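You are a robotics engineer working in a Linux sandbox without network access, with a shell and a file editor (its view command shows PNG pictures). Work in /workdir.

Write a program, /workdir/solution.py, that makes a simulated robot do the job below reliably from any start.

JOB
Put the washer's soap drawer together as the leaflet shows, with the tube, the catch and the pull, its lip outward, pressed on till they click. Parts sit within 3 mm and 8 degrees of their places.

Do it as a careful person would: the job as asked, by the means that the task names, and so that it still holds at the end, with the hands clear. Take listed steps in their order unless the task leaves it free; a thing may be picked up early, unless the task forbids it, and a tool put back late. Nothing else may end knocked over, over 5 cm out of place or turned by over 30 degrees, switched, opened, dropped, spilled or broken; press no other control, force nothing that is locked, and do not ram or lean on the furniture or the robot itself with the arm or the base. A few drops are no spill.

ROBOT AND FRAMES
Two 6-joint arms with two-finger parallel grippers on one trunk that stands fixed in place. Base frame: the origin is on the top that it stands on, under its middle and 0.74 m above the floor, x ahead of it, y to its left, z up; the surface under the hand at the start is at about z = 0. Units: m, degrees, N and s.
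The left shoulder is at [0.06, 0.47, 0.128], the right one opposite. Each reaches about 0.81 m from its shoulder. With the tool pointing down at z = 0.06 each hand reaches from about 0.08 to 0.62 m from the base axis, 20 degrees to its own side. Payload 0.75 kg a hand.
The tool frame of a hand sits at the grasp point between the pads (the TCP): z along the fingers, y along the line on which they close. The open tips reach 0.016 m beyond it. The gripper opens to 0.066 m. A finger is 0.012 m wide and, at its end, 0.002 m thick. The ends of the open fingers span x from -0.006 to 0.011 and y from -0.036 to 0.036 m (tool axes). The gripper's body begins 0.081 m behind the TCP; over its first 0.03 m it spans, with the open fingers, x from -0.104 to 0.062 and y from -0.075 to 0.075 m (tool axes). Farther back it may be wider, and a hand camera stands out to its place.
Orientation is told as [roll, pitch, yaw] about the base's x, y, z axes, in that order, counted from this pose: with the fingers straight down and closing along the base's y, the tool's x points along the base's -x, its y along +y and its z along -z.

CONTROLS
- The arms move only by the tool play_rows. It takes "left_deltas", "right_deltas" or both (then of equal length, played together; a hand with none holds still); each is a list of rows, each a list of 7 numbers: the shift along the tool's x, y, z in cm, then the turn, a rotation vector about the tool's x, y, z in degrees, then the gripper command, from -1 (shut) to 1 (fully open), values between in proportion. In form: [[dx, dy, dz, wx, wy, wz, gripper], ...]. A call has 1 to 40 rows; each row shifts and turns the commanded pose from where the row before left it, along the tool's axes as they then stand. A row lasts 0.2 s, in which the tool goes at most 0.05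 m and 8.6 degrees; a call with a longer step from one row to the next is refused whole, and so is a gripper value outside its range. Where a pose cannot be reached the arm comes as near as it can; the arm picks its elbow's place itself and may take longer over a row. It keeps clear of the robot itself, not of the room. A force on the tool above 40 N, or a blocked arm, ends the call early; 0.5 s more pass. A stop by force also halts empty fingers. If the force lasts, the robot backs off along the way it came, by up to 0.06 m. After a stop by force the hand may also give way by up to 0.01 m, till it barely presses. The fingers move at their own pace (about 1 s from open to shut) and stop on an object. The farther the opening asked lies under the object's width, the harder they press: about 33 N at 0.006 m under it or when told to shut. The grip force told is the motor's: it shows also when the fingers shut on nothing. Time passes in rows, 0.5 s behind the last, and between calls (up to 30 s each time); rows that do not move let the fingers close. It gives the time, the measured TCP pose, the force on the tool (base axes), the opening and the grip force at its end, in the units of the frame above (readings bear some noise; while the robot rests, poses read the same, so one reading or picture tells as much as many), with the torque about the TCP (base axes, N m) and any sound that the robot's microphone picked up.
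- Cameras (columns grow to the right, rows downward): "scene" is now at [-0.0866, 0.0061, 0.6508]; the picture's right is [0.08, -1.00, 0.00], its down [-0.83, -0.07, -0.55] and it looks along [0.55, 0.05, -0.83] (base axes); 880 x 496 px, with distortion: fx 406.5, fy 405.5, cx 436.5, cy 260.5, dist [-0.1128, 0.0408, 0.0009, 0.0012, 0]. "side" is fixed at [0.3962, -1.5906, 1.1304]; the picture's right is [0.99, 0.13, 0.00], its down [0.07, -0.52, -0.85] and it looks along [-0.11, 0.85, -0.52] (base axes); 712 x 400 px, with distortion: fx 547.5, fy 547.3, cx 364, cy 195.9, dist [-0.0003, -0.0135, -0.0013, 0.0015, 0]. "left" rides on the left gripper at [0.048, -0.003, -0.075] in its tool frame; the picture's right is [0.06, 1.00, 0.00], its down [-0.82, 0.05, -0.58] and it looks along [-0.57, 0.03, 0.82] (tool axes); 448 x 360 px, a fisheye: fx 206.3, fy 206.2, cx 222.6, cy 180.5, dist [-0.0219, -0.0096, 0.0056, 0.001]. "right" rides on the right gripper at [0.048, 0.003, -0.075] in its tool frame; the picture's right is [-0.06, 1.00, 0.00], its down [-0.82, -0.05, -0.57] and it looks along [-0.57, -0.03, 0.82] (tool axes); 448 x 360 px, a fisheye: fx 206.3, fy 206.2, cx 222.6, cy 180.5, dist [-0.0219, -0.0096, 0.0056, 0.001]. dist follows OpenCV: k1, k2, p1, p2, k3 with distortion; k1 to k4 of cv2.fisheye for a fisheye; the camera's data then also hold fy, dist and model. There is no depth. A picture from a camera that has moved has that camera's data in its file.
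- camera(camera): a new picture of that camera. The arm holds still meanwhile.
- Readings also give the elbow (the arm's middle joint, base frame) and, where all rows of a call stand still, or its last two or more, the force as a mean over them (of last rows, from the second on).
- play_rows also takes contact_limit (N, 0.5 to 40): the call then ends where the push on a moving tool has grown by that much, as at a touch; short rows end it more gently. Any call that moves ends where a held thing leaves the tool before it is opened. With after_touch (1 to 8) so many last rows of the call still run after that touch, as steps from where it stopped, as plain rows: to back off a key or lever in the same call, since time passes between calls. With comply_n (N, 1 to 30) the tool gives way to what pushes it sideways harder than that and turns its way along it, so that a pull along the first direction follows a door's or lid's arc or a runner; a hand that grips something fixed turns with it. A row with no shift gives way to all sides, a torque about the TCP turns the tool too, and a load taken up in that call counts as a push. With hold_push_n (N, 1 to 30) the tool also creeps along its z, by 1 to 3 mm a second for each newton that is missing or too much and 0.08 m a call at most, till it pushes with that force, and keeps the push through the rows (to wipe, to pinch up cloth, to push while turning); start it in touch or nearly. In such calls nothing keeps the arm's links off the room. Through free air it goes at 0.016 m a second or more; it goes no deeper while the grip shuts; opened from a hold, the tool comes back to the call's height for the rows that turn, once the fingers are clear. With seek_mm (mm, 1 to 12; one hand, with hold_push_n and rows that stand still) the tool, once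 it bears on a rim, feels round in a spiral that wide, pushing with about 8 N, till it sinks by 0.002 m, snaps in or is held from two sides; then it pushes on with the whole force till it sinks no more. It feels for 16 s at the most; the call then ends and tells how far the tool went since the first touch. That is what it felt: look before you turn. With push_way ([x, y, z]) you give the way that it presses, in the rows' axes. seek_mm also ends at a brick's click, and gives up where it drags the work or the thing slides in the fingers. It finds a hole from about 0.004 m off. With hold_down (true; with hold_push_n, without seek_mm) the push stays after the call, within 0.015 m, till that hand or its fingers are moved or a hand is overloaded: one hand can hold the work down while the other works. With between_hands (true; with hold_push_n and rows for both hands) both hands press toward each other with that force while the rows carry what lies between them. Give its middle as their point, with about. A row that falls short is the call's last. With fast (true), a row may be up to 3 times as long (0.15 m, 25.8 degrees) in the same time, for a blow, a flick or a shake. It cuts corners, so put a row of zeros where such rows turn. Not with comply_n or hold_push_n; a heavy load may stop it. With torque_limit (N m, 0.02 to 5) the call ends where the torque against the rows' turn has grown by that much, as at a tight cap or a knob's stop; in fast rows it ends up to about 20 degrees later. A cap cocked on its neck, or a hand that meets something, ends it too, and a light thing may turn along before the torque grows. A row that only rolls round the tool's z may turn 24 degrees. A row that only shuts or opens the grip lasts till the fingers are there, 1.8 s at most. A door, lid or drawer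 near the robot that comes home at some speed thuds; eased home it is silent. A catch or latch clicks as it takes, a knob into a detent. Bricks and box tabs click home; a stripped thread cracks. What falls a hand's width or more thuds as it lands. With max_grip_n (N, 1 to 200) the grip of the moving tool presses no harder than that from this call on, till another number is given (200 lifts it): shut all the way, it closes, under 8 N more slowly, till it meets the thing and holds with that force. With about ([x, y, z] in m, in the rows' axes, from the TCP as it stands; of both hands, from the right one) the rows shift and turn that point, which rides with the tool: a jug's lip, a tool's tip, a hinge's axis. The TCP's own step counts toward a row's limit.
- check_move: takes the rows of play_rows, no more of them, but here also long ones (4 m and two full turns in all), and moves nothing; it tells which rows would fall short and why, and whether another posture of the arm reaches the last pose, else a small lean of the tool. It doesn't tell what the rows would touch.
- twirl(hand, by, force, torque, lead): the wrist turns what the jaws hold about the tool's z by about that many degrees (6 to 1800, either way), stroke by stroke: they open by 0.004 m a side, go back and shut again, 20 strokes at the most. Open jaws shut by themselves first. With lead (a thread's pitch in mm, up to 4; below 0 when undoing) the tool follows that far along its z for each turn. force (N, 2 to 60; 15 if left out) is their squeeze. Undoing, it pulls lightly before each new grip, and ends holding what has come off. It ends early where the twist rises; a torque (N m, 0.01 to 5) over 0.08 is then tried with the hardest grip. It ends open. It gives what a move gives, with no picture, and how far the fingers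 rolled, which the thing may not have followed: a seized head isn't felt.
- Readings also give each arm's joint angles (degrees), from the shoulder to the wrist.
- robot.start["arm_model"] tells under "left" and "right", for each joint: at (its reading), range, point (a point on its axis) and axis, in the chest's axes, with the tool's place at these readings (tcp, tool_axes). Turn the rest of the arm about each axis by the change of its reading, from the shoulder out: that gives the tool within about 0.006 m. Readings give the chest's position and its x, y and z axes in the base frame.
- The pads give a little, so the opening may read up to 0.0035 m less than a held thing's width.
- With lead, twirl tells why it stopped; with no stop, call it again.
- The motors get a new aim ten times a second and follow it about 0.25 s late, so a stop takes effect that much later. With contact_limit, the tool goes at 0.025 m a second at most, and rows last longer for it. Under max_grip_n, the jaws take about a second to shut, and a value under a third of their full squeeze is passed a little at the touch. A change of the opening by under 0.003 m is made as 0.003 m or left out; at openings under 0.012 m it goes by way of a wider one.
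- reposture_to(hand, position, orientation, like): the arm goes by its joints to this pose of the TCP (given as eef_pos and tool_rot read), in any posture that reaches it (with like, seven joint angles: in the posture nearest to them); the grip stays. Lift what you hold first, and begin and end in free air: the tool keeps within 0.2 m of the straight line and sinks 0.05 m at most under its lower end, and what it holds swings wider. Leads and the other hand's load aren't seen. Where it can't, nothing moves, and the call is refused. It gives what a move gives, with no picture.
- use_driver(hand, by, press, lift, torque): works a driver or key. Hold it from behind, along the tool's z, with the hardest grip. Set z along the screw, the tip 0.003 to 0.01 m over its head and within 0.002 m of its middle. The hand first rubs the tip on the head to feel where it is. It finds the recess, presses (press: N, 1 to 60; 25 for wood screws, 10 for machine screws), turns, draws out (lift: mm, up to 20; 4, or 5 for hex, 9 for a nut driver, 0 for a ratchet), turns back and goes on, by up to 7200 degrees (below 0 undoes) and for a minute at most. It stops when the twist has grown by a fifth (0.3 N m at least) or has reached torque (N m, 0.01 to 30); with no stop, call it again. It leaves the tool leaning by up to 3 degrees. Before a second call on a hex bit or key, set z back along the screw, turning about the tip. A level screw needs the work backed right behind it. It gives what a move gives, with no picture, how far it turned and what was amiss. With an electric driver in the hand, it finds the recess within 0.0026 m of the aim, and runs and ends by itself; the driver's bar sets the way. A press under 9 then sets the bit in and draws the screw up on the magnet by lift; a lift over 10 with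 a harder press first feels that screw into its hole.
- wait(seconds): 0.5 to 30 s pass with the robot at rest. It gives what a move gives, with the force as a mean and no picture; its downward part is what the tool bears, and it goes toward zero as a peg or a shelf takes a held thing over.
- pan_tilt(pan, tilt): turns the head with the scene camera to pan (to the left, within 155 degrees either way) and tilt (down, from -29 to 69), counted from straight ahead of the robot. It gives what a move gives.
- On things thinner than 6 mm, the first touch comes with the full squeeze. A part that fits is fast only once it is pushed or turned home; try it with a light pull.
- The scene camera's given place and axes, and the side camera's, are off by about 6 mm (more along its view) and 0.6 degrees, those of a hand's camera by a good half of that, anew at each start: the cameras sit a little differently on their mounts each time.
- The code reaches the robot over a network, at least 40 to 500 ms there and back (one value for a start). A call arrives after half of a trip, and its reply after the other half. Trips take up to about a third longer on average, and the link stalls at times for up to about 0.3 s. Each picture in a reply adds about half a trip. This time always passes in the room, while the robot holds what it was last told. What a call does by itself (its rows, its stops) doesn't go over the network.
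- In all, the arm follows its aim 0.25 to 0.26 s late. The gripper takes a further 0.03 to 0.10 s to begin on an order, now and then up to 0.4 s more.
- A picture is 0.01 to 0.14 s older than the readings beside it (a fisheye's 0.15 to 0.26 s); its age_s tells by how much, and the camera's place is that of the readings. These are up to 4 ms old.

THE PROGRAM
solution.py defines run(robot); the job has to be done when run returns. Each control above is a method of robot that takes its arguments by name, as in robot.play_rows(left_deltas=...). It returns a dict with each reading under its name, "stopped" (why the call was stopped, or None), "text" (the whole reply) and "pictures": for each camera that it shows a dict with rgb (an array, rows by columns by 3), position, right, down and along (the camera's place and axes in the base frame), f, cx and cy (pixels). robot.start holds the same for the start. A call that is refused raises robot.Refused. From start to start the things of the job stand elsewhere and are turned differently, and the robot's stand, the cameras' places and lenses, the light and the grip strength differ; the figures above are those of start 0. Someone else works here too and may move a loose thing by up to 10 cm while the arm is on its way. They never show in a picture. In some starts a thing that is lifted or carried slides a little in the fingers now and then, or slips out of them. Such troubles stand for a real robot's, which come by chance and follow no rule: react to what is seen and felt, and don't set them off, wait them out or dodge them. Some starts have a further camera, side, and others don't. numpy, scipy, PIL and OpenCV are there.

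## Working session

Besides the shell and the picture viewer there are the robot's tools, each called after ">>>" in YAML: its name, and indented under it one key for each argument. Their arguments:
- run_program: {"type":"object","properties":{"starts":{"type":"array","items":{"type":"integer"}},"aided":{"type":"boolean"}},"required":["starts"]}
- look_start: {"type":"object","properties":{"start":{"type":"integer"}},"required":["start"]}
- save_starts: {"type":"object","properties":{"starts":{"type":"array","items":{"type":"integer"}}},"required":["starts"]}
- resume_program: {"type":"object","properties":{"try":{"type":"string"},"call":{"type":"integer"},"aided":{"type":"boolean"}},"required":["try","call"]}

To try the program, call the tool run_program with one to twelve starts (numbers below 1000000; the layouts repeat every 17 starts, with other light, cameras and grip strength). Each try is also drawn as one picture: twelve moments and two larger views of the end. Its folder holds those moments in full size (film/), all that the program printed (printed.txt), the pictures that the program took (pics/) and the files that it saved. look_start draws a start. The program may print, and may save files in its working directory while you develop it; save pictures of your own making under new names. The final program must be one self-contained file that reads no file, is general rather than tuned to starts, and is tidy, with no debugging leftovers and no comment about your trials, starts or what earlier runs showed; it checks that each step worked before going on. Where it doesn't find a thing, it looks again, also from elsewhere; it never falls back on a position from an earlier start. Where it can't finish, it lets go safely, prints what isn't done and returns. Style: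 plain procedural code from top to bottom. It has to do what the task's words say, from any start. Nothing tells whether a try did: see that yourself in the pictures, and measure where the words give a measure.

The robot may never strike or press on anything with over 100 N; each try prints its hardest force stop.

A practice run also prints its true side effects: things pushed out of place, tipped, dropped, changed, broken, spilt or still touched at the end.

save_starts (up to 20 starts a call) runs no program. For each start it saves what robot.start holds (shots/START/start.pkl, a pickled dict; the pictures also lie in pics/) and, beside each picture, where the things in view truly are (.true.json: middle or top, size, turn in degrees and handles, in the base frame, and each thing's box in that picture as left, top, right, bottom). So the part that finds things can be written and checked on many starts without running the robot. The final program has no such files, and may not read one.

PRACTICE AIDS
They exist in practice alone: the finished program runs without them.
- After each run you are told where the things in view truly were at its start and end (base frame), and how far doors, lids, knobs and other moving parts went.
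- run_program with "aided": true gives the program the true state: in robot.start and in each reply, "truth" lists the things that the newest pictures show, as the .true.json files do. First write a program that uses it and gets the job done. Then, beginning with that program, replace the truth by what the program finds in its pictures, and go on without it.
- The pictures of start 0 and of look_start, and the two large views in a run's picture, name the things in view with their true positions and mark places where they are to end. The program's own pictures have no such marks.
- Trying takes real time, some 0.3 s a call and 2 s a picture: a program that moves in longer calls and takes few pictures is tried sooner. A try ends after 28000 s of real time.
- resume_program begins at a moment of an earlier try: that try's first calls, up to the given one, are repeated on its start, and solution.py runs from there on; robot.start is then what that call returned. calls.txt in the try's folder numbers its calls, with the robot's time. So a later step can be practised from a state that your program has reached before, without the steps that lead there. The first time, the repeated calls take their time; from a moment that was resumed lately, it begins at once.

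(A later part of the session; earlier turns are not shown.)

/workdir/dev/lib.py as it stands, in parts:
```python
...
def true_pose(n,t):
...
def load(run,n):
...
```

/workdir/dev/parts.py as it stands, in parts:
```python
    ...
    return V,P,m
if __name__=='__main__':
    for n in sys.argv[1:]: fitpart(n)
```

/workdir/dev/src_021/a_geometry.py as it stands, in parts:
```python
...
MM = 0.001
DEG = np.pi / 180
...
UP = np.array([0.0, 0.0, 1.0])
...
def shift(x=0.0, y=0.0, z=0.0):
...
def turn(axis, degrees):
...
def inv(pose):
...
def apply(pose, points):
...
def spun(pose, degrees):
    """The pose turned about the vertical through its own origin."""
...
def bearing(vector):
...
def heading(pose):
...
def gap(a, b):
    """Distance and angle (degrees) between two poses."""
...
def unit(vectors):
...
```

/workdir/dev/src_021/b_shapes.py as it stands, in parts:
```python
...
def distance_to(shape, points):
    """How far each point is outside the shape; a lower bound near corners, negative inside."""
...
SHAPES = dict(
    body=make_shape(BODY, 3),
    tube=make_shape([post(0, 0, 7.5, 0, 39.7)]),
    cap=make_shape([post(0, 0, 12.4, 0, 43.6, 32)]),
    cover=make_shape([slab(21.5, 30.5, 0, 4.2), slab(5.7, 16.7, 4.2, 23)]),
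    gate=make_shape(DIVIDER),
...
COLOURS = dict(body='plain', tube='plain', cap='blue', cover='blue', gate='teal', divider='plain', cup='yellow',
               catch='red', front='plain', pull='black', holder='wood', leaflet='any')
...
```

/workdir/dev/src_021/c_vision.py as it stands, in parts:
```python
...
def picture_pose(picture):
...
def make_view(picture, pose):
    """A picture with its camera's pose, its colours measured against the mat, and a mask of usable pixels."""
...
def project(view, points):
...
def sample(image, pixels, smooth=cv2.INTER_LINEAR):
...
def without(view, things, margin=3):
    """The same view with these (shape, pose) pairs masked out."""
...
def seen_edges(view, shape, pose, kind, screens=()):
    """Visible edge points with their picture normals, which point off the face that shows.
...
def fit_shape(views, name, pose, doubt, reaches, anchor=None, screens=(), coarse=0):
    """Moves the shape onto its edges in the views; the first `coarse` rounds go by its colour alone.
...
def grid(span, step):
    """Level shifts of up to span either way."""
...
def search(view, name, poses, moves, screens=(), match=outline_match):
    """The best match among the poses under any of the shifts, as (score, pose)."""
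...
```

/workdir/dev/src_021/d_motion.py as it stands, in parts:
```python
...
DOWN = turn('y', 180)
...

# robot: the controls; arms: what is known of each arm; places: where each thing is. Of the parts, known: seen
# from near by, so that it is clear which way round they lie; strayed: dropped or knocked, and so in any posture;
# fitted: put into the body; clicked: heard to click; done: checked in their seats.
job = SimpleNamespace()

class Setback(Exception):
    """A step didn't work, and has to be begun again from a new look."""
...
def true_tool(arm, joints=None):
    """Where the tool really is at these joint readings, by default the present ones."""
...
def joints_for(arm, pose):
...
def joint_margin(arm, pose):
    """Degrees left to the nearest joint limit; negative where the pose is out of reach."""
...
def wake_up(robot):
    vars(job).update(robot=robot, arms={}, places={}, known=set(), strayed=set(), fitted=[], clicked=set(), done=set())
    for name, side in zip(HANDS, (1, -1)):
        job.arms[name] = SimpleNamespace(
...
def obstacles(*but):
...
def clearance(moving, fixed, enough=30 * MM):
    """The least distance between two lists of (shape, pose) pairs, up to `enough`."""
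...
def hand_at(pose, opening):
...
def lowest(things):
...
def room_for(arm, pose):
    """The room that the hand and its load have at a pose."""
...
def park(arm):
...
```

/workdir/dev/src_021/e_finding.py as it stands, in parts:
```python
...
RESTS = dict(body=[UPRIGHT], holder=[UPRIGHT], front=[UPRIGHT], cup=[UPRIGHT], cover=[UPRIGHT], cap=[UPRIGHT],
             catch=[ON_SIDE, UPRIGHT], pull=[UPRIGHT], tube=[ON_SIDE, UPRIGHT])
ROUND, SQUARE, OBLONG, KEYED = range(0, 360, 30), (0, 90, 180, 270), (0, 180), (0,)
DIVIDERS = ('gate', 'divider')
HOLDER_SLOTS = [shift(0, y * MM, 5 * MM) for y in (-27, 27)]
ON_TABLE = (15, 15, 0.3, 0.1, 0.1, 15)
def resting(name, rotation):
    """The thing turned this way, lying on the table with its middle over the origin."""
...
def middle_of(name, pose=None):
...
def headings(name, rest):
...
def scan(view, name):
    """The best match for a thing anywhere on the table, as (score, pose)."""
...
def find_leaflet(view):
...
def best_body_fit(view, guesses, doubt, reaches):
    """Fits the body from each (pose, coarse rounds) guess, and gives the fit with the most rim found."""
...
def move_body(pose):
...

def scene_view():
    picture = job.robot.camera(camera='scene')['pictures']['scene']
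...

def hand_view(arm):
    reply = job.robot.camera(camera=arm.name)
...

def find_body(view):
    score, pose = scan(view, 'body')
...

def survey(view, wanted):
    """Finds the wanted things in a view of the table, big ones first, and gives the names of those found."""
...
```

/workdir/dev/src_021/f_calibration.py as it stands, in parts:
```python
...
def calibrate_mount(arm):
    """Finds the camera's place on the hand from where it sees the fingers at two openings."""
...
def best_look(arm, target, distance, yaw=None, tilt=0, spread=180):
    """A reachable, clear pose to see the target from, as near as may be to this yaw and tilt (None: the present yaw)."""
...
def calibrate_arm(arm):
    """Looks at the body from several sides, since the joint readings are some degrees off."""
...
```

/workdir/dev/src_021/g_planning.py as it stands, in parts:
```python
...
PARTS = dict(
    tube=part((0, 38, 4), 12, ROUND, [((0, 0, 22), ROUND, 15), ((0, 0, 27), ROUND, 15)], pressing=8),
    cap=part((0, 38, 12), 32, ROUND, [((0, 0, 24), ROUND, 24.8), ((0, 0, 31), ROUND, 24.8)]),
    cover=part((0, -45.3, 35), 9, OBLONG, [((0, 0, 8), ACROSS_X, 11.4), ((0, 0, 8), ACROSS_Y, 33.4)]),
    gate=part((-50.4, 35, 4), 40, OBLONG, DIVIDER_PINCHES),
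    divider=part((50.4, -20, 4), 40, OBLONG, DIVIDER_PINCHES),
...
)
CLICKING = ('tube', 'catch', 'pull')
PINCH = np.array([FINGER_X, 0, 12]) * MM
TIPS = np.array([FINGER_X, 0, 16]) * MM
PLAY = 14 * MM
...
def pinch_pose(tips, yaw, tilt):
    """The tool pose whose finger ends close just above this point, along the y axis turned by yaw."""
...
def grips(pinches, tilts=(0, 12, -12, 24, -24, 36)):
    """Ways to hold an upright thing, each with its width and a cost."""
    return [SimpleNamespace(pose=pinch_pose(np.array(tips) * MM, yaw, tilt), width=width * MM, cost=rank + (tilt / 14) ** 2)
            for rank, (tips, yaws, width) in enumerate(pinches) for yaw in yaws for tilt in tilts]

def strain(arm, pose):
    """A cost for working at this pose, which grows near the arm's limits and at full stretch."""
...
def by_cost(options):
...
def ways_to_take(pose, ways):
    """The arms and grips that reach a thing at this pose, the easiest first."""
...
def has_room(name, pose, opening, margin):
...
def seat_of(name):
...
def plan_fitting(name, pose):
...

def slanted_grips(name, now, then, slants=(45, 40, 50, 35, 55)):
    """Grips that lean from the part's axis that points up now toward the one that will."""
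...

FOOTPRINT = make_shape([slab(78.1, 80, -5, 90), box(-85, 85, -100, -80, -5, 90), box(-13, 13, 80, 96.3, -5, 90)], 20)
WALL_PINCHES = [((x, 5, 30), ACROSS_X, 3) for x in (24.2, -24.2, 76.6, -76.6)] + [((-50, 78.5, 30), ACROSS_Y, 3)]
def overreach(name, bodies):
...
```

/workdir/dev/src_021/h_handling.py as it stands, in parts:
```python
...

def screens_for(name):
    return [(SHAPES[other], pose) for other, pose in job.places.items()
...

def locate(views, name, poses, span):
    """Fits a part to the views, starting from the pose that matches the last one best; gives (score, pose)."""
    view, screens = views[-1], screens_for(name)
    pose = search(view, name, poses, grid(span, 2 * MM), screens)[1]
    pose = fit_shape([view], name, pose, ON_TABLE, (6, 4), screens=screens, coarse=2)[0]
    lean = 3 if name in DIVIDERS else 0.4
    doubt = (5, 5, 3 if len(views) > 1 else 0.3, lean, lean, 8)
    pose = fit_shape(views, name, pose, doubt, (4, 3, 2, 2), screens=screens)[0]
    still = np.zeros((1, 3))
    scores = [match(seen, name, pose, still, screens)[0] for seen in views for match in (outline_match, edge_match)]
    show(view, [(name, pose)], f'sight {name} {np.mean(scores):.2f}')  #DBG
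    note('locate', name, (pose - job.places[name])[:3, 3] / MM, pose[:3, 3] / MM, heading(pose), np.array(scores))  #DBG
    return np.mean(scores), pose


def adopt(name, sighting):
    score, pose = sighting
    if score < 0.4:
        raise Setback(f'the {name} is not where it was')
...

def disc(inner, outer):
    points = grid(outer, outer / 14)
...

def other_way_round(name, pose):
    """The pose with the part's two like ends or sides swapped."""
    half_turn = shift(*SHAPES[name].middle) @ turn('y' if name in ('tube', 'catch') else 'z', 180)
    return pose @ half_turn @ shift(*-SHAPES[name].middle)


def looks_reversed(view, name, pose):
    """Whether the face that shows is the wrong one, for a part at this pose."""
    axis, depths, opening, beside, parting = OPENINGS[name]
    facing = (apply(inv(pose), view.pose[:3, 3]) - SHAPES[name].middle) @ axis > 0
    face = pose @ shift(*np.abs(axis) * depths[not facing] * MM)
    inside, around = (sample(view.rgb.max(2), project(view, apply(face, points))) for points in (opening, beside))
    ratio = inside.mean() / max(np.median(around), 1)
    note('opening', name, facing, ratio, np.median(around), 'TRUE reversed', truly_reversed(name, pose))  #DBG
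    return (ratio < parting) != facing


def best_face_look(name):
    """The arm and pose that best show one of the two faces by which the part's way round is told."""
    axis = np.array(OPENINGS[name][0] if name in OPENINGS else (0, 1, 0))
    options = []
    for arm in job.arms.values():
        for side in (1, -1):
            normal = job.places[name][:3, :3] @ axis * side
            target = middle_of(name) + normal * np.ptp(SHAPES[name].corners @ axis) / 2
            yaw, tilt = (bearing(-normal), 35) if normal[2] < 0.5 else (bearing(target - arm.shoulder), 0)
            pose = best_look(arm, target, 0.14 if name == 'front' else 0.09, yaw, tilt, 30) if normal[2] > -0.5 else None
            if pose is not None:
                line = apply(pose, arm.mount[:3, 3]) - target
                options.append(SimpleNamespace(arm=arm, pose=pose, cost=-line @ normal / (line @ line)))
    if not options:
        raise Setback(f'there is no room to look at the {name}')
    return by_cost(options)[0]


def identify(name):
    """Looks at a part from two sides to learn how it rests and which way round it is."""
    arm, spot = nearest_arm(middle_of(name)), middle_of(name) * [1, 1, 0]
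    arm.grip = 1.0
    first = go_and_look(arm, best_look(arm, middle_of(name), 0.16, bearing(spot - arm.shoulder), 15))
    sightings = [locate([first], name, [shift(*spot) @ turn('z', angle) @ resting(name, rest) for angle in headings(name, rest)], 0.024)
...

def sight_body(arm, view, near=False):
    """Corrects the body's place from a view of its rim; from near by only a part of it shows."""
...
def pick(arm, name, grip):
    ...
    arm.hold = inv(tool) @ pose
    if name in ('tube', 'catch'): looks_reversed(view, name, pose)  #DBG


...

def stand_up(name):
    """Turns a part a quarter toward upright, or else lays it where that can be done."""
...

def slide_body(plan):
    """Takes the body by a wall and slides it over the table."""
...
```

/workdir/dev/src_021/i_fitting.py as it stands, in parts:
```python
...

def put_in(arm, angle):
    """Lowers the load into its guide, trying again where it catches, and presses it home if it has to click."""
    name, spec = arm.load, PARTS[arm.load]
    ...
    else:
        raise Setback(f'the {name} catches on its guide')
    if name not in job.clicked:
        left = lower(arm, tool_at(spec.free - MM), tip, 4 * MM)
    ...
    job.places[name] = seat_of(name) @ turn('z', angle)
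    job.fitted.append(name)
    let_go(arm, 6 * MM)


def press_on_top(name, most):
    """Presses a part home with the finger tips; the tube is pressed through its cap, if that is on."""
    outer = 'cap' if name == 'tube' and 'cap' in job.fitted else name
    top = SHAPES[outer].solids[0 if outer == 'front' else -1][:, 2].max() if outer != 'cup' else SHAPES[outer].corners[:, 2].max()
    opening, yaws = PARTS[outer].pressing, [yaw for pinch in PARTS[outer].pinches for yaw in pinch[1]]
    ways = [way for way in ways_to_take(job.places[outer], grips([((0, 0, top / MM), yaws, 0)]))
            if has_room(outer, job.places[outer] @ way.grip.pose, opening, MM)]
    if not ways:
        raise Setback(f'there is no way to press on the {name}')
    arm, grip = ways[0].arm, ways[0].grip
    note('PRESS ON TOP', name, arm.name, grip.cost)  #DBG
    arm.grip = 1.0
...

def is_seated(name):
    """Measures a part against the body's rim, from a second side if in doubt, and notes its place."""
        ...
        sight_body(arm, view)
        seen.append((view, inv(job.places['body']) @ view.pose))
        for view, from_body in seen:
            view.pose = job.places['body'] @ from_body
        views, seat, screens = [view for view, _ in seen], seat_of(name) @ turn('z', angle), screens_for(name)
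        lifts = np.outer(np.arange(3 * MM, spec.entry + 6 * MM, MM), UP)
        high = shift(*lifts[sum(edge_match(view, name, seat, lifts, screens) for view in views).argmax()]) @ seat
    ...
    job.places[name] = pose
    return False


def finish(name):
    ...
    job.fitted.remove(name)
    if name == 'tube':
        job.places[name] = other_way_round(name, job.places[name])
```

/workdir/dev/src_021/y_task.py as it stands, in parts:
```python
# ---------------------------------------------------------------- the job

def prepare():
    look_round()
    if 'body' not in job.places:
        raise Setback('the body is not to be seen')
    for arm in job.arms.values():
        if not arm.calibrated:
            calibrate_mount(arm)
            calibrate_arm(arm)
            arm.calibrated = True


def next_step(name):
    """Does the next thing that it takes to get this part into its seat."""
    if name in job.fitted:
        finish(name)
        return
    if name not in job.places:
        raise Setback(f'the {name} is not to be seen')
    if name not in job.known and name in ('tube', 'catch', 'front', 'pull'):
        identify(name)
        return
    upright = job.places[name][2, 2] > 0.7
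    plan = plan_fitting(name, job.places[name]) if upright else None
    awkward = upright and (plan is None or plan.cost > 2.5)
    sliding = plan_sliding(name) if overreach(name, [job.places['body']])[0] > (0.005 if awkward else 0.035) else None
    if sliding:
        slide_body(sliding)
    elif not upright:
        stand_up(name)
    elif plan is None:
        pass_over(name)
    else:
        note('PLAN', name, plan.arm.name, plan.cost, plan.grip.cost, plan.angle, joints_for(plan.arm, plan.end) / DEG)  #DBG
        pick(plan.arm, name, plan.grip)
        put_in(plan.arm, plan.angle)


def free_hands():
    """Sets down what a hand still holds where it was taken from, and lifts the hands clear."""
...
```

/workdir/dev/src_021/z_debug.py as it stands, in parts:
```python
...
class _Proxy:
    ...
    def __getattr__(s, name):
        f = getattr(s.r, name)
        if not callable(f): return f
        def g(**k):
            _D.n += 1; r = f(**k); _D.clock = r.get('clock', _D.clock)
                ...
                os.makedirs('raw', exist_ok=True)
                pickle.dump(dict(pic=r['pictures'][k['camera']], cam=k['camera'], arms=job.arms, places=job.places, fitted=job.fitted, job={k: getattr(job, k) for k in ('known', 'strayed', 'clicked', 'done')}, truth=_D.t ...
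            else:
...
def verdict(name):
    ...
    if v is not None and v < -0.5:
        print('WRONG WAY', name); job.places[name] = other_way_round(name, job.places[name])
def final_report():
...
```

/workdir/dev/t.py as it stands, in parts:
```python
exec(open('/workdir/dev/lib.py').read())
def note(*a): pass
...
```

```bash
cd /workdir && python - <<'EOF'
import re
def sub(f,a,b,cnt=1):
    s=open(f).read(); assert s.count(a)>=1,(f,a[:60]); open(f,'w').write(s.replace(a,b,cnt))
def cut(f,a,b,new):
    s=open(f).read(); i=s.index(a); j=s.index(b,i) if b else len(s); open(f,'w').write(s[:i]+new+s[j:])

# ---- state
cut('src/d_motion.py','# robot: the controls;','job = SimpleNamespace()','''# robot: the controls; arms: what is known of each arm; places: where each thing is. Of the parts, seen: those looked
# at from near by; known: those of which it is clear which way round they are; strayed: dropped, and so in any
# posture; fitted: put into the body; clicked: heard to click; done: checked in their seats.
''')
sub('src/d_motion.py','''    vars(job).update(robot=robot, arms={}, places={}, known=set(), strayed=set(), fitted=[], clicked=set(), done=set())
''','''    vars(job).update(robot=robot, arms={}, places={}, seen=set(), known=set(), strayed=set(), fitted=[],
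                     clicked=set(), done=set())
''')

# ---- finding
cut('src/e_finding.py','def survey(view, wanted):',None,'''def fill_holder(view):
    """Gives each divider that is still in the holder the slot that suits it best."""
    slots = [job.places['holder'] @ slot for slot in HOLDER_SLOTS]
    for name in DIVIDERS:
        if name not in job.fitted and name not in job.strayed:
            slots.sort(key=lambda slot: search(view, name, [slot], grid(0.006, 2 * MM))[0])
            job.places[name] = slots.pop()


def survey(view, wanted):
    """Finds the wanted things in a view of the table, big ones first, and gives the names of those it misses."""
    if 'leaflet' not in job.places:
        job.places['leaflet'] = find_leaflet(view)
    missing = list(wanted)
    for name in wanted:
        others = ['leaflet'] if name == 'body' else [other for other in job.places if other not in (*missing, *DIVIDERS)]
        if COLOURS[name] in ('yellow', 'wood'):
            others.remove('leaflet')
        rest = without(view, [(SHAPES[other], job.places[other]) for other in others], 1)
        score, pose = scan(rest, name)
        note('scan', name, score)  #DBG
        if score < {'body': 0.5, 'holder': 0.18}.get(name, 0.35):
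            continue
        missing.remove(name)
        if name == 'body':
            move_body(refine_body(rest, pose))
        else:
            job.places[name] = pose
        if name == 'holder':
            fill_holder(view)
    show(view, list(job.places.items()), 'survey')  #DBG
    return missing


def views_of_table():
    """Views from the head, turned three ways, and then from the hands, held high over the table."""
    for pan in (0, 25, -25):
        job.robot.pan_tilt(pan=pan, tilt=60)
        picture = job.robot.camera(camera='scene')['pictures']['scene']
        yield make_view(picture, picture_pose(picture))
    for arm in job.arms.values():
        for x, y in ((0.36, 0.3), (0.36, 0.08), (0.14, 0.16)):
            target = np.array([x, y * arm.side, 0])
            pose = best_look(arm, target, 0.27, bearing(target - arm.shoulder), 15, 45)
            if pose is not None:
                yield go_and_look(arm, pose)


def look_round():
    """Parks the arms and finds every loose thing anew, looking from one place after another till all are seen."""
    for arm in job.arms.values():
        park(arm)
    job.seen.clear()
    job.known.clear()
    missing = [name for name in RESTS if name not in job.fitted]
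    for view in views_of_table():
        missing = survey(view, missing)
        if not missing:
            break


''')
cut('src/e_finding.py','def scene_view():','def hand_view','')
cut('src/e_finding.py','def find_body(view):','def fill_holder','''def refine_body(view, pose):
    """Fits the body's rim, which at the first sight also tells its front from its sides."""
    if 'body' not in job.places:
        return best_body_fit(view, [(spun(pose, angle), 2) for angle in SQUARE], ON_TABLE, (4, 3, 2, 2))[0]
    pose = min((spun(pose, angle) for angle in SQUARE), key=lambda turned: gap(turned, job.places['body'])[1])
    return best_body_fit(view, [(pose, 2), (job.places['body'], 0)], ON_TABLE, (4, 3, 2, 2))[0]


''')

# ---- planning
g='src/g_planning.py'
sub(g,'''    return [SimpleNamespace(pose=pinch_pose(np.array(tips) * MM, yaw, tilt), width=width * MM, cost=rank + (tilt / 14) ** 2)
            for rank''','''    return [SimpleNamespace(pose=pinch_pose(np.array(tips) * MM, yaw, tilt), width=width * MM, up=UP,
                            cost=rank + (tilt / 14) ** 2)
            for rank''')
sub(g,"CLICKING = ('tube', 'catch', 'pull')\n","CLICKING = ('tube', 'catch', 'pull')\nTWO_ENDED, TWO_SIDED = ('tube', 'catch'), ('front', 'pull')\n")
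cut(g,'def slanted_grips','FOOTPRINT =','''def other_way_round(name, pose):
    """The pose with the part's two like ends or sides swapped."""
    half_turn = shift(*SHAPES[name].middle) @ turn('y' if name in TWO_ENDED else 'z', 180)
    return pose @ half_turn @ shift(*-SHAPES[name].middle)


def upward(pose):
    """Which of its own directions a resting part points up: z if it stands, -z if on its head, else it lies."""
    axis = pose[2, :3]
    return UP * np.sign(axis[2]) if abs(axis[2]) > 0.7 else unit(axis * [1, 1, 0])


def pointing_up(axis):
    """A rotation that makes this direction of a part point up."""
    return turn('y', -np.arccos(np.clip(axis[2], -1, 1)) / DEG) @ turn('z', -bearing(axis))


def slanted_grips(name, now, then, slants):
    """Grips that lean from the part's direction that points up now toward the one that will, if they lean far."""
    shape, across, turning = SHAPES[name], np.cross(now, then), slants[0] > 0
    point = shape.middle + 2 * MM * now + 0.15 * turning * np.ptp(shape.corners @ then) * then
    for slant in slants:
        ahead = -np.cos(slant * DEG) * now - np.sin(slant * DEG) * then
        for side in (1, -1):
            pose = shift(*point)
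            pose[:3, :3] = np.c_[np.cross(side * across, ahead), side * across, ahead]
            yield SimpleNamespace(pose=pose @ shift(*-PINCH), width=np.ptp(shape.corners @ across),
                                  up=then if turning else now, cost=abs(slant - slants[0]) / 10)


def turning_grips(name, pose, slants=(45, 40, 50, 35, 55)):
    """Grips that bring a part a quarter turn nearer to standing; on either end, as long as these aren't told apart."""
    now = upward(pose)
    if now[2]:
        thens = [turn('z', angle)[:3, 1] for angle in PARTS[name].turns]
    else:
        thens = [UP, -UP] if name in TWO_ENDED and name not in job.known else [UP]
    return [grip for then in thens for grip in slanted_grips(name, now, then, slants)]


def is_handy(name, pose):
    """Whether the next thing to be done with a part is easy from this pose."""
    if upward(pose)[2] < 0 and name in TWO_ENDED and name not in job.known:
        pose = other_way_round(name, pose)
    if upward(pose)[2] > 0:
        plan = plan_fitting(name, pose)
        return plan is not None and plan.cost < 6
    return any(way.cost < 1.5 and has_room(name, pose @ way.grip.pose, way.grip.width + PLAY, 8 * MM)
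               for way in ways_to_take(pose, turning_grips(name, pose)))


def free_spots(name, rest, arms):
    """Clear places on the table for a part, those near it and well within the arms' reach first."""
    spots = grid(0.4, 0.02) + [0.25, 0, 0]
    reach = np.array([np.linalg.norm(spots[:, :2] - arm.shoulder[:2], axis=1) for arm in arms])
    cost = (np.linalg.norm(spots - middle_of(name), axis=1) / 0.1
            + ((np.abs(reach - 0.35) - 0.05).clip(0) ** 2).sum(0) / 0.06 ** 2)
    room = np.min([distance_to(shape, apply(inv(pose), spots + 4 * MM * UP)) for shape, pose in obstacles(name)], 0)
    radius = np.linalg.norm(apply(rest, SHAPES[name].corners)[:, :2], axis=1).max()
    good = (room > min(radius, 0.04) + 0.045) & (spots[:, 0] > 0.06) & (spots[:, 0] < 0.45) & (reach.max(0) < 0.56)
    return spots[good][np.argsort(cost[good])]


def ways_to_set_down(name, way, arms):
    """Plans to set a part down with this arm and grip, at spots that these arms reach."""
    arm, grip = way.arm, way.grip
    rest, first_roll = resting(name, pointing_up(grip.up)), joints_for(arm, job.places[name] @ grip.pose)[5]
    for spot in free_spots(name, rest, arms)[:8]:
        options = []
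        for angle in range(0, 360, 20):
            end = shift(*spot) @ turn('z', angle) @ rest
            joints = joints_for(arm, end @ grip.pose)
            cost = strain(arm, end @ grip.pose) + abs(joints[3]) + abs(joints[5] - first_roll) / 4
            options.append(SimpleNamespace(arm=arm, grip=grip, end=end, cost=way.cost + cost))
        for plan in by_cost(options)[:4]:
            if (has_room(name, plan.end @ grip.pose, grip.width + PLAY, 10 * MM)
                    and clearance([(SHAPES[name], plan.end)], obstacles(name)) > 25 * MM):
                yield plan


def plan_moving(name, ways, handy=True):
    """An arm, a grip and a place on the table for the part; if asked, one that is handy for the next step."""
    pose = job.places[name]
    starts = [way for way in ways_to_take(pose, ways)[:24] if has_room(name, pose @ way.grip.pose, way.grip.width + PLAY, 3 * MM)]
    for way in starts[:6]:
        for arms in ([way.arm], job.arms.values()):
            for plan in ways_to_set_down(name, way, arms):
                if not handy or is_handy(name, plan.end):
                    return plan
    return None


def plan_standing(name):
    """A move that turns a part toward standing, or else brings it where that can be done."""
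    pose = job.places[name]
    plan = plan_moving(name, turning_grips(name, pose)) or plan_moving(name, turning_grips(name, pose), False)
    if (plan is None or plan.cost > 6) and not is_handy(name, pose):
        return plan_moving(name, turning_grips(name, pose, (0, 12, -12))) or plan
    return plan


''')

# ---- handling
h='src/h_handling.py'
cut(h,'def locate(views','def adopt','''def locate(views, name, poses, span):
    """Fits a part to the views, from where its colour or its edges match the last one best; gives (score, pose)."""
    view, screens, still = views[-1], screens_for(name), np.zeros((1, 3))
    by_colour = search(view, name, poses, grid(span, 2 * MM), screens)[1]
    by_colour = fit_shape([view], name, by_colour, ON_TABLE, (6, 4), screens=screens, coarse=2)[0]
    by_edges = search(view, name, [by_colour], grid(4 * MM, MM), screens, edge_match)[1]
    lean = 3 if name in DIVIDERS else 0.4
    doubt, sightings = (5, 5, 3 if len(views) > 1 else 0.3, lean, lean, 8), []
    for start in (by_colour, by_edges):
        pose, found = fit_shape(views, name, start, doubt, (4, 3, 2, 2), screens=screens)
        scores = [match(seen, name, pose, still, screens)[0] for seen in views for match in (outline_match, edge_match)]
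        sightings.append((0.8 * np.mean(scores) + 0.2 * found, pose))
        note('locate', name, (pose - job.places[name])[:3, 3] / MM, pose[:3, 3] / MM, heading(pose), np.array(scores), found)  #DBG
    show(view, [(name, best_of(sightings)[1])], f'sight {name} {best_of(sightings)[0]:.2f}')  #DBG
    return best_of(sightings)


''')
cut(h,'def disc(inner','def sight_body','''def see_rest(name):
    """Looks at a part from near by to learn how it rests."""
    arm, spot = nearest_arm(middle_of(name)), middle_of(name) * [1, 1, 0]
    arm.grip = 1.0
    view = go_and_look(arm, best_look(arm, middle_of(name), 0.16, bearing(spot - arm.shoulder), 15))
    starts = [[shift(*spot) @ turn('z', angle) @ resting(name, rest) for angle in headings(name, rest)] for rest in RESTS[name]]
    adopt(name, best_of(locate([view], name, poses, 0.024) for poses in starts))
    job.seen.add(name)


def look_down_on(name):
    """A view of a standing part from straight above, as near as the fingers allow."""
    arm, spot = nearest_arm(middle_of(name)), middle_of(name) * [1, 1, 0]
    arm.grip = 1.0
    poses = (shift(*spot + height * UP) @ turn('z', bearing(spot - arm.shoulder) + swing) @ turn('y', lean) @ DOWN
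             @ shift(*-arm.mount[:3, 3])
             for height, lean in ((0.108, 0), (0.12, 12), (0.14, 0), (0.15, 25), (0.18, 10))
             for swing in sorted(range(-165, 166, 15), key=abs))
    view = go_and_look(arm, next((pose for pose in poses if joint_margin(arm, pose) > 3 and room_for(arm, pose) > 12 * MM), None))
    sight([view], name, 0.008)
    return view


def look_at_side(name, side, distance, tilt):
    """The arm and pose that best show this side of a long part, or None."""
    normal, options = job.places[name][:3, 1] * side, []
    for arm in job.arms.values():
        pose = best_look(arm, middle_of(name), distance, bearing(-normal), tilt, 30)
        if pose is not None:
            line = apply(pose, arm.mount[:3, 3]) - middle_of(name)
            cost = np.linalg.norm(line - distance * (np.sin((tilt + 11) * DEG) * normal + np.cos((tilt + 11) * DEG) * UP))
            options.append(SimpleNamespace(arm=arm, pose=pose, cost=cost))
    return by_cost(options)[:1]


def colours_at(view, pose, points):
    return sample(view.rgb, project(view, apply(pose, points)))


def ring(inner, outer):
    points = grid(outer, outer / 20)
    return points[np.abs(np.linalg.norm(points, axis=1) - (inner + outer) / 2) <= (outer - inner) / 2] * MM


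def tube_is_reversed():
    """The tube's lower end has the wider bore."""
    view, top = look_down_on('tube'), shift(*middle_of('tube') * [1, 1, 2])
    top = min((shift(*move) @ top for move in grid(1.5 * MM, 0.15 * MM)),
              key=lambda face: colours_at(view, face, ring(0, 5)).mean() - colours_at(view, face, ring(5.4, 6.6)).mean())
    ratio = colours_at(view, top, ring(4.3, 4.9)).mean() / colours_at(view, top, ring(5.6, 6.3)).mean()
    note('END tube', ratio, truth('tube'))  #DBG
    return ratio < 0.46


def catch_is_reversed():
    """The catch has pale lettering on its top, and a socket underneath."""
    view = look_down_on('catch')
    red, green, _ = colours_at(view, job.places['catch'], grid(MM, 0.1 * MM) * [8, 3, 0] + 19.7 * MM * UP).mean(0)
    note('END catch', green / red, truth('catch'))  #DBG
    return green / red < 0.38


def front_is_reversed():
    """The front has two dark slots in its back."""
    looks = by_cost(look for side in (1, -1) for look in look_at_side('front', side, 0.14, 35))
    if not looks:
        raise Setback('there is no room to look at the front')
    looks[0].arm.grip = 1.0
    view = go_and_look(looks[0].arm, looks[0].pose)
    sight([view], 'front', 0.012)
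    side = np.sign(apply(inv(job.places['front']), view.pose[:3, 3])[1])
    slots, beside = (np.array([[end * middle + x, 6.9 * side, z] for end in (-1, 1) for x in (-half, 0, half) for z in range(16, 36)])
                     for middle, half in ((50.2, 1.5), (62, 3)))
    ratio = colours_at(view, job.places['front'], slots * MM).mean() / np.median(colours_at(view, job.places['front'], beside * MM))
    note('END front', side, ratio, truly_reversed('front', job.places['front']))  #DBG
    return (ratio < 0.6) != (side > 0)


def pull_is_reversed():
    """Tries the pull's shape with its lip either way, from both sides."""
    poses, scores = (job.places['pull'], other_way_round('pull', job.places['pull'])), np.zeros(2)
    for look in [look for side in (1, -1) for look in look_at_side('pull', side, 0.13, 12)]:
        look.arm.grip = 1.0
        view = go_and_look(look.arm, look.pose)
        scores += [locate([view], 'pull', [pose], 0.012)[0] for pose in poses]
        note('END pull', scores, truly_reversed('pull', job.places['pull']))  #DBG
    if scores.max() < 0.4:
        raise Setback('the pull is not where it was')
    return scores[1] > scores[0]


def tell_way_round(name):
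    if upward(job.places[name])[2] < 0:
        job.places[name] = other_way_round(name, job.places[name])
    if dict(tube=tube_is_reversed, catch=catch_is_reversed, front=front_is_reversed, pull=pull_is_reversed)[name]():
        job.places[name] = other_way_round(name, job.places[name])
    verdict(name)  #DBG
    job.known.add(name)


''')
sub(h,"    if name in ('tube', 'catch'): looks_reversed(view, name, pose)  #DBG\n","")
cut(h,'def stand_up(name):','def slide_body','')
sub(h,'def screens_for(name):','''def best_of(sightings):
    return max(sightings, key=lambda sighting: sighting[0])


def screens_for(name):''')

# ---- fitting
i='src/i_fitting.py'
sub(i,'''def put_in(arm, angle):
    """Lowers the load into its guide, trying again where it catches, and presses it home if it has to click."""''',
'''def put_in(arm, angle):
    """Lowers the load into its guide and presses it home if it has to click; False if it catches at every try."""''')
sub(i,"        raise Setback(f'the {name} catches on its guide')\n","        return False\n")
sub(i,"    job.fitted.append(name)\n    let_go(arm, 6 * MM)\n",'''    job.fitted.append(name)
    let_go(arm, 6 * MM)
    return True


def fit_part(name, plan):
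    """Takes a part to its seat. One that won't go in is set down, and tried the other way round if it has one."""
    note('PLAN', name, plan.arm.name, plan.cost, plan.grip.cost, plan.angle, joints_for(plan.arm, plan.end) / DEG)  #DBG
    pick(plan.arm, name, plan.grip)
    if not put_in(plan.arm, plan.angle):
        note('WONT GO IN', name)  #DBG
        put_down(plan.arm, job.places[name])
        if name in job.known:
            job.places[name] = other_way_round(name, job.places[name])
''')
sub(i,'def is_seated(name):','''def clear_of_rim(view, screens):
    """The same view with the body's rim masked out, since its strong edges would draw a fit to them."""
    free = view.free.copy()
    for pixel in seen_edges(view, SHAPES['body'], job.places['body'], 'rim', screens).pixel:
        cv2.circle(free, pixel.round().astype(int).tolist(), 4, 0, -1)
    return SimpleNamespace(**{**vars(view), 'free': free})


def is_seated(name):''')
sub(i,'''        seen.append((view, inv(job.places['body']) @ view.pose))
        for view, from_body in seen:
            view.pose = job.places['body'] @ from_body
        views, seat, screens = [view for view, _ in seen], seat_of(name) @ turn('z', angle), screens_for(name)
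''','''        seat, screens = seat_of(name) @ turn('z', angle), screens_for(name)
        seen.append((clear_of_rim(view, [(SHAPES[name], seat)]), inv(job.places['body']) @ view.pose))
        for view, from_body in seen:
            view.pose = job.places['body'] @ from_body
        views = [view for view, _ in seen]
''')
sub(i,"    if name == 'tube':\n        job.places[name] = other_way_round","    if name in job.known:\n        job.places[name] = other_way_round")

open('src/y_task.py','w').write('''# ---------------------------------------------------------------- the job

MOST_STEPS, MOST_SETBACKS = 30, 5


def calibrate():
    if 'body' not in job.places:
        raise Setback('the body is not to be seen')
    for arm in job.arms.values():
        if not arm.calibrated:
            calibrate_mount(arm)
            calibrate_arm(arm)
            arm.calibrated = True


def next_step(name):
    """Does the next thing that it takes to get this part into its seat."""
    if name in job.fitted:
        return finish(name)
    if name not in job.places:
        raise Setback(f'the {name} is not to be seen')
    if name in TWO_ENDED + TWO_SIDED and name not in job.seen:
        return see_rest(name)
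    stance = upward(job.places[name])[2]
    if name in TWO_ENDED + TWO_SIDED and name not in job.known and stance:
        return tell_way_round(name)
    plan = plan_fitting(name, job.places[name]) if stance > 0 else None
    awkward = stance > 0 and (plan is None or plan.cost > 2.5)
    sliding = plan_sliding(name) if overreach(name, [job.places['body']])[0] > (0.005 if awkward else 0.035) else None
    if sliding:
        return slide_body(sliding)
    if plan:
        return fit_part(name, plan)
    if stance > 0:
        return move_part(name, None if name in DIVIDERS else plan_moving(name, grips(PARTS[name].pinches)))
    return move_part(name, plan_standing(name))


def free_hands():
    """Sets down what a hand still holds where it was taken from, and lifts the hands clear."""
    for arm in job.arms.values():
        if arm.load and abs(arm.width - arm.gripped) < 4 * MM:
            lift_clear(arm)
            put_down(arm, job.places[arm.load])
        elif arm.load or room_for(arm, true_tool(arm)) < 10 * MM:
            let_go(arm, 8 * MM)


def undone():
    return [name for name in PARTS if name not in job.done]


def run(robot):
    fresh = not resumed(robot)  #DBG
    if fresh: wake_up(robot)  #DBG
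    #FINAL wake_up(robot)
    steps, setbacks, surveyed = dict.fromkeys(PARTS, 0), dict.fromkeys(PARTS, 0), False
    surveyed = not fresh  #DBG
    while undone():
        name = undone()[0]
        steps[name] += 1
        if steps[name] > MOST_STEPS or setbacks[name] > MOST_SETBACKS:
            break
        checkpoint(name)  #DBG
        try:
            if not surveyed:
                free_hands()
                look_round()
                surveyed = True
            calibrate()
            next_step(name)
        except (Setback, robot.Refused) as setback:
            note('SETBACK', setback)  #DBG
            print(f'Setback with the {name}: {setback}')
            setbacks[name] += 1
            surveyed = False
    try:
        free_hands()
        for arm in job.arms.values():
            park(arm)
    except (Setback, robot.Refused) as setback:
        print(f'The hands could not be cleared: {setback}')
    print(f'Not in place: {", ".join(undone())}.' if undone() else 'The drawer is together.')
    final_report()  #DBG


''')
sub('src/z_debug.py',"for k in ('known',","for k in ('seen', 'known',")
sub('src/z_debug.py',"        if not callable(f): return f\n","        if not callable(f) or name == 'Refused': return f\n")
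sub('src/z_debug.py',"print('WRONG WAY', name); job.places[name] = other_way_round(name, job.places[name])","print('WRONG WAY', name)")
EOF
cat > dev/plan.py <<'EOF'
exec(open('/workdir/dev/lib.py').read())
def note(*a): pass
def setup(k):
    st=pickle.load(open(f'/workdir/shots/{k}/start.pkl','rb')); wake_up(SimpleNamespace(start=st))
    T={}
    for f in glob.glob(f'/workdir/shots/{k}/pics/*.true.json'):
        for t in json.load(open(f))['things']: T[t['name']]=t
    for n in TN:
        if TN[n] in T: job.places[n]=true_pose(n,T[TN[n]])
    if 'holder' not in job.places:
        g,d=job.places['gate'],job.places['divider']; job.places['holder']=shift(*((g+d)[:2,3]/2))@turn('z',heading(g))
    for a in job.arms.values(): a.calibrated=True
log=[]
def see_rest(name): job.seen.add(name)
def go_and_look(arm,pose):
    if pose is None: raise Setback('no look')
    log.append(f'look{apply(pose,arm.mount[:3,3])[2]*1000:.0f}')
def sight(*a): pass
def tell_way_round(name):
    if upward(job.places[name])[2]<0: job.places[name]=other_way_round(name,job.places[name])
    if name in TWO_ENDED:
        look_down_on(name); job.places[name]=other_way_round(name,job.places[name])
    else: log.append('sides'+str([round(l.cost*1000) for s in (1,-1) for l in look_at_side(name,s,*((0.13,12) if name=='pull' else (0.14,35)))]))
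    job.known.add(name)
def slide_body(p):
    d,a=gap(job.places['body'],p.end); log.append(f'SLIDE{p.arm.name[0]}({d*100:.0f},{a:.0f})'); move_body(p.end)
def move_part(name,p):
    if p is None: raise Setback('no way')
    log.append(f"{upward(job.places[name])[2]:.0f}>{upward(p.end)[2]:.0f}{p.arm.name[0]}{p.cost:.1f}"); job.places[name]=p.end
def pick(arm,name,grip): arm.n=name; arm.g=grip
def put_in(arm,angle):
    name=arm.n; end=seat_of(name)@turn('z',angle)@arm.g.pose
    log.append(f"{name}:{arm.name[0]}g{arm.g.cost:.0f}s{strain(arm,job.places[name]@arm.g.pose):.0f}/{strain(arm,end):.0f}|"); job.places[name]=seat_of(name)@turn('z',angle); job.fitted.append(name); job.done.add(name); return True
if __name__=='__main__':
  for k in (map(int,sys.argv[1:]) if sys.argv[1:] else range(17)):
    setup(k); log.clear(); t=time.time(); b0=job.places['body']
    try:
        for _ in range(50):
            todo=[n for n in PARTS if n not in job.done]
            if not todo: break
            next_step(todo[0])
    except Setback as e: log.append(f'FAIL {todo[0]} {e}')
    print(k,f'{time.time()-t:.0f}s',' '.join(log),flush=True)
EOF
./build.sh && (python dev/plan.py 0 1 2 3 4 5 6 7 8 > /tmp/p1.txt 2>&1 & python dev/plan.py 9 10 11 12 13 14 15 16 > /tmp/p2.txt 2>&1; wait; cat /tmp/p1.txt /tmp/p2.txt)
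```

```text
1829 solution.py
0 5s SLIDEl(3,15) 0>-1r3.7 look108 -1>0r1.4 0>0r0.1 FAIL tube no way
1 8s 0>0l0.0 0>1l1.3 look108 -1>0l1.4 0>1l1.5 tube:lg0s0/0| cap:rg0s0/0| cover:rg0s0/0| gate:lg0s0/0| divider:lg0s0/0| cup:rg3s0/0| 0>1r3.4 look108 -1>0r1.0 0>1r1.0 catch:rg0s0/0| sides[42, 30] front:lg0s0/0| sides[1, 1] pull:lg0s0/0|
2 13s SLIDEl(7,15) 0>1r2.6 look108 -1>0r1.1 0>1r1.1 tube:rg1s0/0| cap:rg1s0/0| cover:rg0s0/0| gate:lg0s0/0| divider:lg0s0/0| cup:rg0s0/0| SLIDEl(8,0) 0>1r1.0 look108 -1>0r1.1 0>1r0.9 catch:rg0s0/0| sides[30, 30] front:lg0s0/0| sides[1, 1] pull:lg0s0/0|
3 11s 0>1r1.2 look108 -1>0r1.4 0>0l0.0 0>1l0.9 tube:lg1s0/0| cap:rg0s0/0| cover:rg0s0/0| SLIDEr(8,15) gate:lg0s0/0| divider:lg0s0/0| cup:rg1s0/0| 0>1r1.0 look108 -1>0r1.0 0>1r1.0 catch:rg0s0/0| sides[30, 30] SLIDEl(7,45) SLIDEl(2,15) front:lg0s0/1| sides[1, 1] pull:rg0s0/0|
4 6s 0>1r2.0 look108 -1>0r1.4 0>1r1.0 tube:rg0s0/0| cap:rg0s0/0| cover:rg0s0/0| gate:lg0s0/0| SLIDEr(8,45) divider:lg0s0/0| cup:rg0s0/0| 0>1r1.3 look108 -1>0r1.0 0>1r1.1 catch:rg0s0/0| sides[30, 30] front:lg0s0/0| sides[1, 1] pull:lg0s0/1|
5 7s 0>-1r1.2 look108 -1>0r1.2 0>1r1.1 tube:rg0s0/0| cap:rg0s0/0| cover:rg0s0/0| gate:lg1s0/0| divider:lg0s0/0| cup:rg0s0/0| 0>-1r1.8 look108 -1>0r1.4 0>1r1.3 catch:rg1s0/0| sides[30, 30] SLIDEl(6,45) front:lg0s0/0| sides[1, 1] pull:lg0s0/0|
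6 10s SLIDEl(9,45) 0>-1r1.4 look108 -1>0r1.4 0>1r1.0 tube:rg0s0/0| cap:rg0s0/0| cover:rg0s0/0| gate:lg0s0/0| divider:lg0s0/0| SLIDEl(8,0) cup:rg0s0/0| 0>1r0.9 look108 -1>0r1.4 0>1r1.0 catch:rg0s0/0| sides[30, 30] SLIDEr(9,30) front:lg0s0/0| sides[1, 1] pull:lg0s0/0|
7 7s SLIDEl(8,15) 0>-1r1.3 look108 -1>0r1.0 0>1r1.0 tube:rg0s0/0| cap:rg0s0/0| cover:rg0s0/0| gate:lg0s0/0| divider:lg0s0/0| SLIDEl(3,15) cup:rg0s0/0| 0>0r0.1 0>-1r2.4 look108 -1>0r1.0 0>1r1.0 catch:rg0s0/0| sides[30, 30] front:lg0s0/0| sides[1, 1] pull:lg0s0/0|
8 6s 0>1r1.0 look108 -1>0r1.2 0>1r1.2 tube:rg0s0/0| cap:rg0s0/0| cover:rg0s0/0| gate:lg0s0/0| divider:lg0s0/0| cup:rg1s0/0| 0>-1r2.0 look108 -1>0r1.2 0>1r1.4 catch:rg0s0/0| sides[30, 30] SLIDEl(2,30) front:lg0s0/0| sides[13, 13] pull:lg1s0/0|
9 8s 0>1r1.4 look108 -1>0r1.2 0>1r1.2 tube:rg0s0/0| cap:rg0s0/0| cover:rg1s0/0| SLIDEr(8,30) gate:lg1s0/0| divider:lg0s0/0| SLIDEl(5,15) cup:rg0s0/0| 0>-1r0.9 look108 -1>0r1.4 0>1r0.9 catch:rg0s0/0| sides[30, 48] SLIDEr(6,45) front:lg0s0/0| sides[1, 1] pull:lg0s0/0|
10 4s FAIL tube no way
11 7s 0>1r1.3 look108 -1>0r1.2 0>1r1.1 tube:rg0s0/0| cap:rg0s0/1| cover:rg0s0/0| gate:lg0s0/0| divider:lg1s0/0| cup:rg1s0/0| SLIDEl(2,45) 0>0r0.1 0>1r1.7 look108 -1>0r1.0 0>1r1.3 catch:rg0s0/0| sides[30, 30] front:lg0s0/0| sides[1, 1] pull:lg0s0/0|
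12 10s SLIDEl(5,45) 0>0r0.1 0>-1r1.1 look108 -1>0r1.3 0>1r2.0 tube:rg0s0/0| cap:rg0s0/0| SLIDEl(8,15) cover:rg0s0/0| SLIDEr(6,15) gate:lg0s0/0| divider:lg0s0/0| cup:rg0s0/0| 0>-1r0.9 look108 -1>0r1.1 0>1r0.9 catch:rg0s0/0| sides[30, 30] front:lg0s0/0| sides[1, 1] pull:lg0s0/0|
13 9s 0>-1r1.2 look108 -1>0r1.1 0>1r1.2 tube:rg0s0/0| cap:rg0s0/0| cover:rg0s0/0| gate:lg0s0/0| divider:lg1s0/0| cup:rg0s0/0| 0>0l1.5 0>1l1.7 look108 -1>0l1.4 FAIL catch no way
14 6s 0>-1r1.1 look108 -1>0r1.1 0>1r0.9 tube:rg1s0/0| cap:rg1s0/0| SLIDEl(8,15) cover:rg0s0/0| gate:lg0s0/0| divider:lg0s0/0| cup:rg0s0/0| 0>-1r2.6 look108 -1>0r1.2 0>1r1.1 catch:rg0s0/0| sides[30, 30] front:lg0s1/0| sides[13, 1] pull:lg0s0/0|
15 6s 0>-1r1.6 look108 -1>0r1.4 0>1r0.9 tube:rg0s0/0| cap:rg1s0/0| cover:rg0s0/0| gate:lg1s0/0| divider:lg0s0/0| cup:rg0s0/1| 0>1r1.1 look108 -1>0r1.1 0>1r1.1 catch:rg0s0/0| sides[30, 42] front:lg1s0/0| sides[1, 1] pull:lg1s0/0|
16 8s 0>-1r2.1 look108 -1>0r1.4 0>1r2.0 tube:rg0s0/0| cap:rg0s0/0| cover:rg0s0/0| SLIDEr(7,0) gate:lg0s0/0| SLIDEr(3,15) divider:lg0s0/0| cup:rg0s0/0| 0>1r1.7 look108 -1>0r1.1 0>1r0.9 catch:rg0s0/0| sides[30, 30] front:lg0s0/0| sides[13, 1] pull:lg0s0/0|
```

```bash
cd /workdir && cat > dev/t.py <<'EOF'
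__name__='x'
exec(open('/workdir/dev/plan.py').read())
for k in (10,0,13):
    setup(k); log.clear()
    try:
        for _ in range(50):
            name=undone()[0]; next_step(name)
    except Setback as e: pass
    pose=job.places[name]; print(k,log[-4:],name,middle_of(name),upward(pose),heading(pose))
    for sl in ((45,40,50,35,55),(0,12,-12)):
        ws=ways_to_take(pose,turning_grips(name,pose,sl))
        for w in ws[:5]:
            hand=hand_at(pose@w.grip.pose,w.grip.width+PLAY)
            plans=list(ways_to_set_down(name,w,[w.arm])); plans2=list(ways_to_set_down(name,w,job.arms.values()))
            rest=resting(name,pointing_up(w.grip.up))
            print(' ',sl[0],w.arm.name,round(w.cost,1),'low',round(lowest(hand)/MM,1),'clear',round(clearance(hand,obstacles(name))/MM,1),'plans',len(plans),len(plans2),'spots',len(free_spots(name,rest,[w.arm])),len(free_spots(name,rest,job.arms.values())),'handy',sum(bool(is_handy(name,p.end)) for p in plans+plans2), 'endlow',round(lowest(hand_at(rest@w.grip.pose,w.grip.width+PLAY))/MM,1))
EOF
python dev/t.py
```

```text
10 [] tube [0.11 0.   0.01] [0. 1. 0.] -47.0
  45 left 0.0 low 0.1 clear 1.6 plans 0 0 spots 111 22 handy 0 endlow 19.6
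  45 left 0.0 low 3.8 clear 8.2 plans 0 0 spots 111 22 handy 0 endlow 15.9
  45 right 0.0 low 0.1 clear -46.6 plans 5 0 spots 118 22 handy 5 endlow 19.6
  45 right 0.0 low 3.8 clear -47.1 plans 2 0 spots 118 22 handy 2 endlow 15.9
  45 left 0.5 low 3.8 clear 4.7 plans 0 0 spots 111 22 handy 0 endlow 19.5
  0 left 0.0 low 6.0 clear 1.1 plans 9 6 spots 60 10 handy 3 endlow 5.5
  0 left 0.0 low 6.0 clear 10.4 plans 29 28 spots 60 10 handy 15 endlow 5.5
  0 left 0.0 low 6.0 clear 10.4 plans 29 28 spots 60 10 handy 15 endlow 5.5
  0 left 0.0 low 6.0 clear 1.1 plans 9 6 spots 60 10 handy 3 endlow 5.5
  0 right 0.0 low 6.0 clear 1.1 plans 24 2 spots 67 10 handy 23 endlow 5.5
0 ['0>-1r3.7', 'look108', '-1>0r1.4', '0>0r0.1'] tube [ 0.15 -0.12  0.01] [0. 1. 0.] -149.99999999999997
  45 right 0.4 low -0.4 clear -10.0 plans 20 10 spots 206 5 handy 30 endlow 19.6
  45 right 0.4 low 3.3 clear -6.4 plans 14 5 spots 206 5 handy 19 endlow 15.9
  45 right 0.5 low 3.3 clear -4.2 plans 19 6 spots 206 5 handy 25 endlow 19.5
  45 right 0.8 low 3.3 clear 1.4 plans 14 6 spots 206 5 handy 20 endlow 3.6
  45 left 0.9 low 3.3 clear 1.4 plans 0 0 spots 89 5 handy 0 endlow 3.6
  0 right 0.0 low 5.5 clear 26.9 plans 27 3 spots 157 1 handy 10 endlow 5.5
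  0 right 0.0 low 5.5 clear 30.0 plans 32 4 spots 157 1 handy 13 endlow 5.5
  0 right 1.2 low 4.6 clear 15.3 plans 24 3 spots 157 1 handy 10 endlow 4.6
  0 right 1.2 low 4.6 clear 27.6 plans 32 4 spots 157 1 handy 13 endlow 4.6
  0 right 1.2 low 4.6 clear 30.0 plans 32 4 spots 157 1 handy 12 endlow 4.6
13 ['0>0l1.5', '0>1l1.7', 'look108', '-1>0l1.4'] catch [0.07 0.12 0.01] [0. 1. 0.] 70.0
  45 left 0.0 low -0.6 clear -22.4 plans 5 0 spots 69 5 handy 5 endlow 6.6
  45 left 0.0 low 3.1 clear -6.2 plans 1 0 spots 69 5 handy 1 endlow 2.9
  45 left 0.5 low 3.1 clear -19.8 plans 6 0 spots 69 5 handy 6 endlow 6.5
  45 left 0.5 low 3.1 clear 2.7 plans 0 0 spots 69 5 handy 0 endlow -9.4
  45 left 0.5 low -12.9 clear -22.6 plans 6 0 spots 69 5 handy 6 endlow 6.6
  0 left 0.0 low 5.3 clear 12.5 plans 26 2 spots 61 2 handy 15 endlow 5.3
  0 left 0.0 low 5.3 clear 12.5 plans 24 0 spots 61 2 handy 14 endlow 5.3
  0 left 1.2 low 4.4 clear 12.5 plans 23 1 spots 61 2 handy 9 endlow 4.4
  0 left 1.2 low 4.4 clear 12.5 plans 29 1 spots 61 2 handy 16 endlow 4.4
  0 left 1.2 low 4.4 clear 12.5 plans 25 0 spots 61 2 handy 10 endlow 4.4
```

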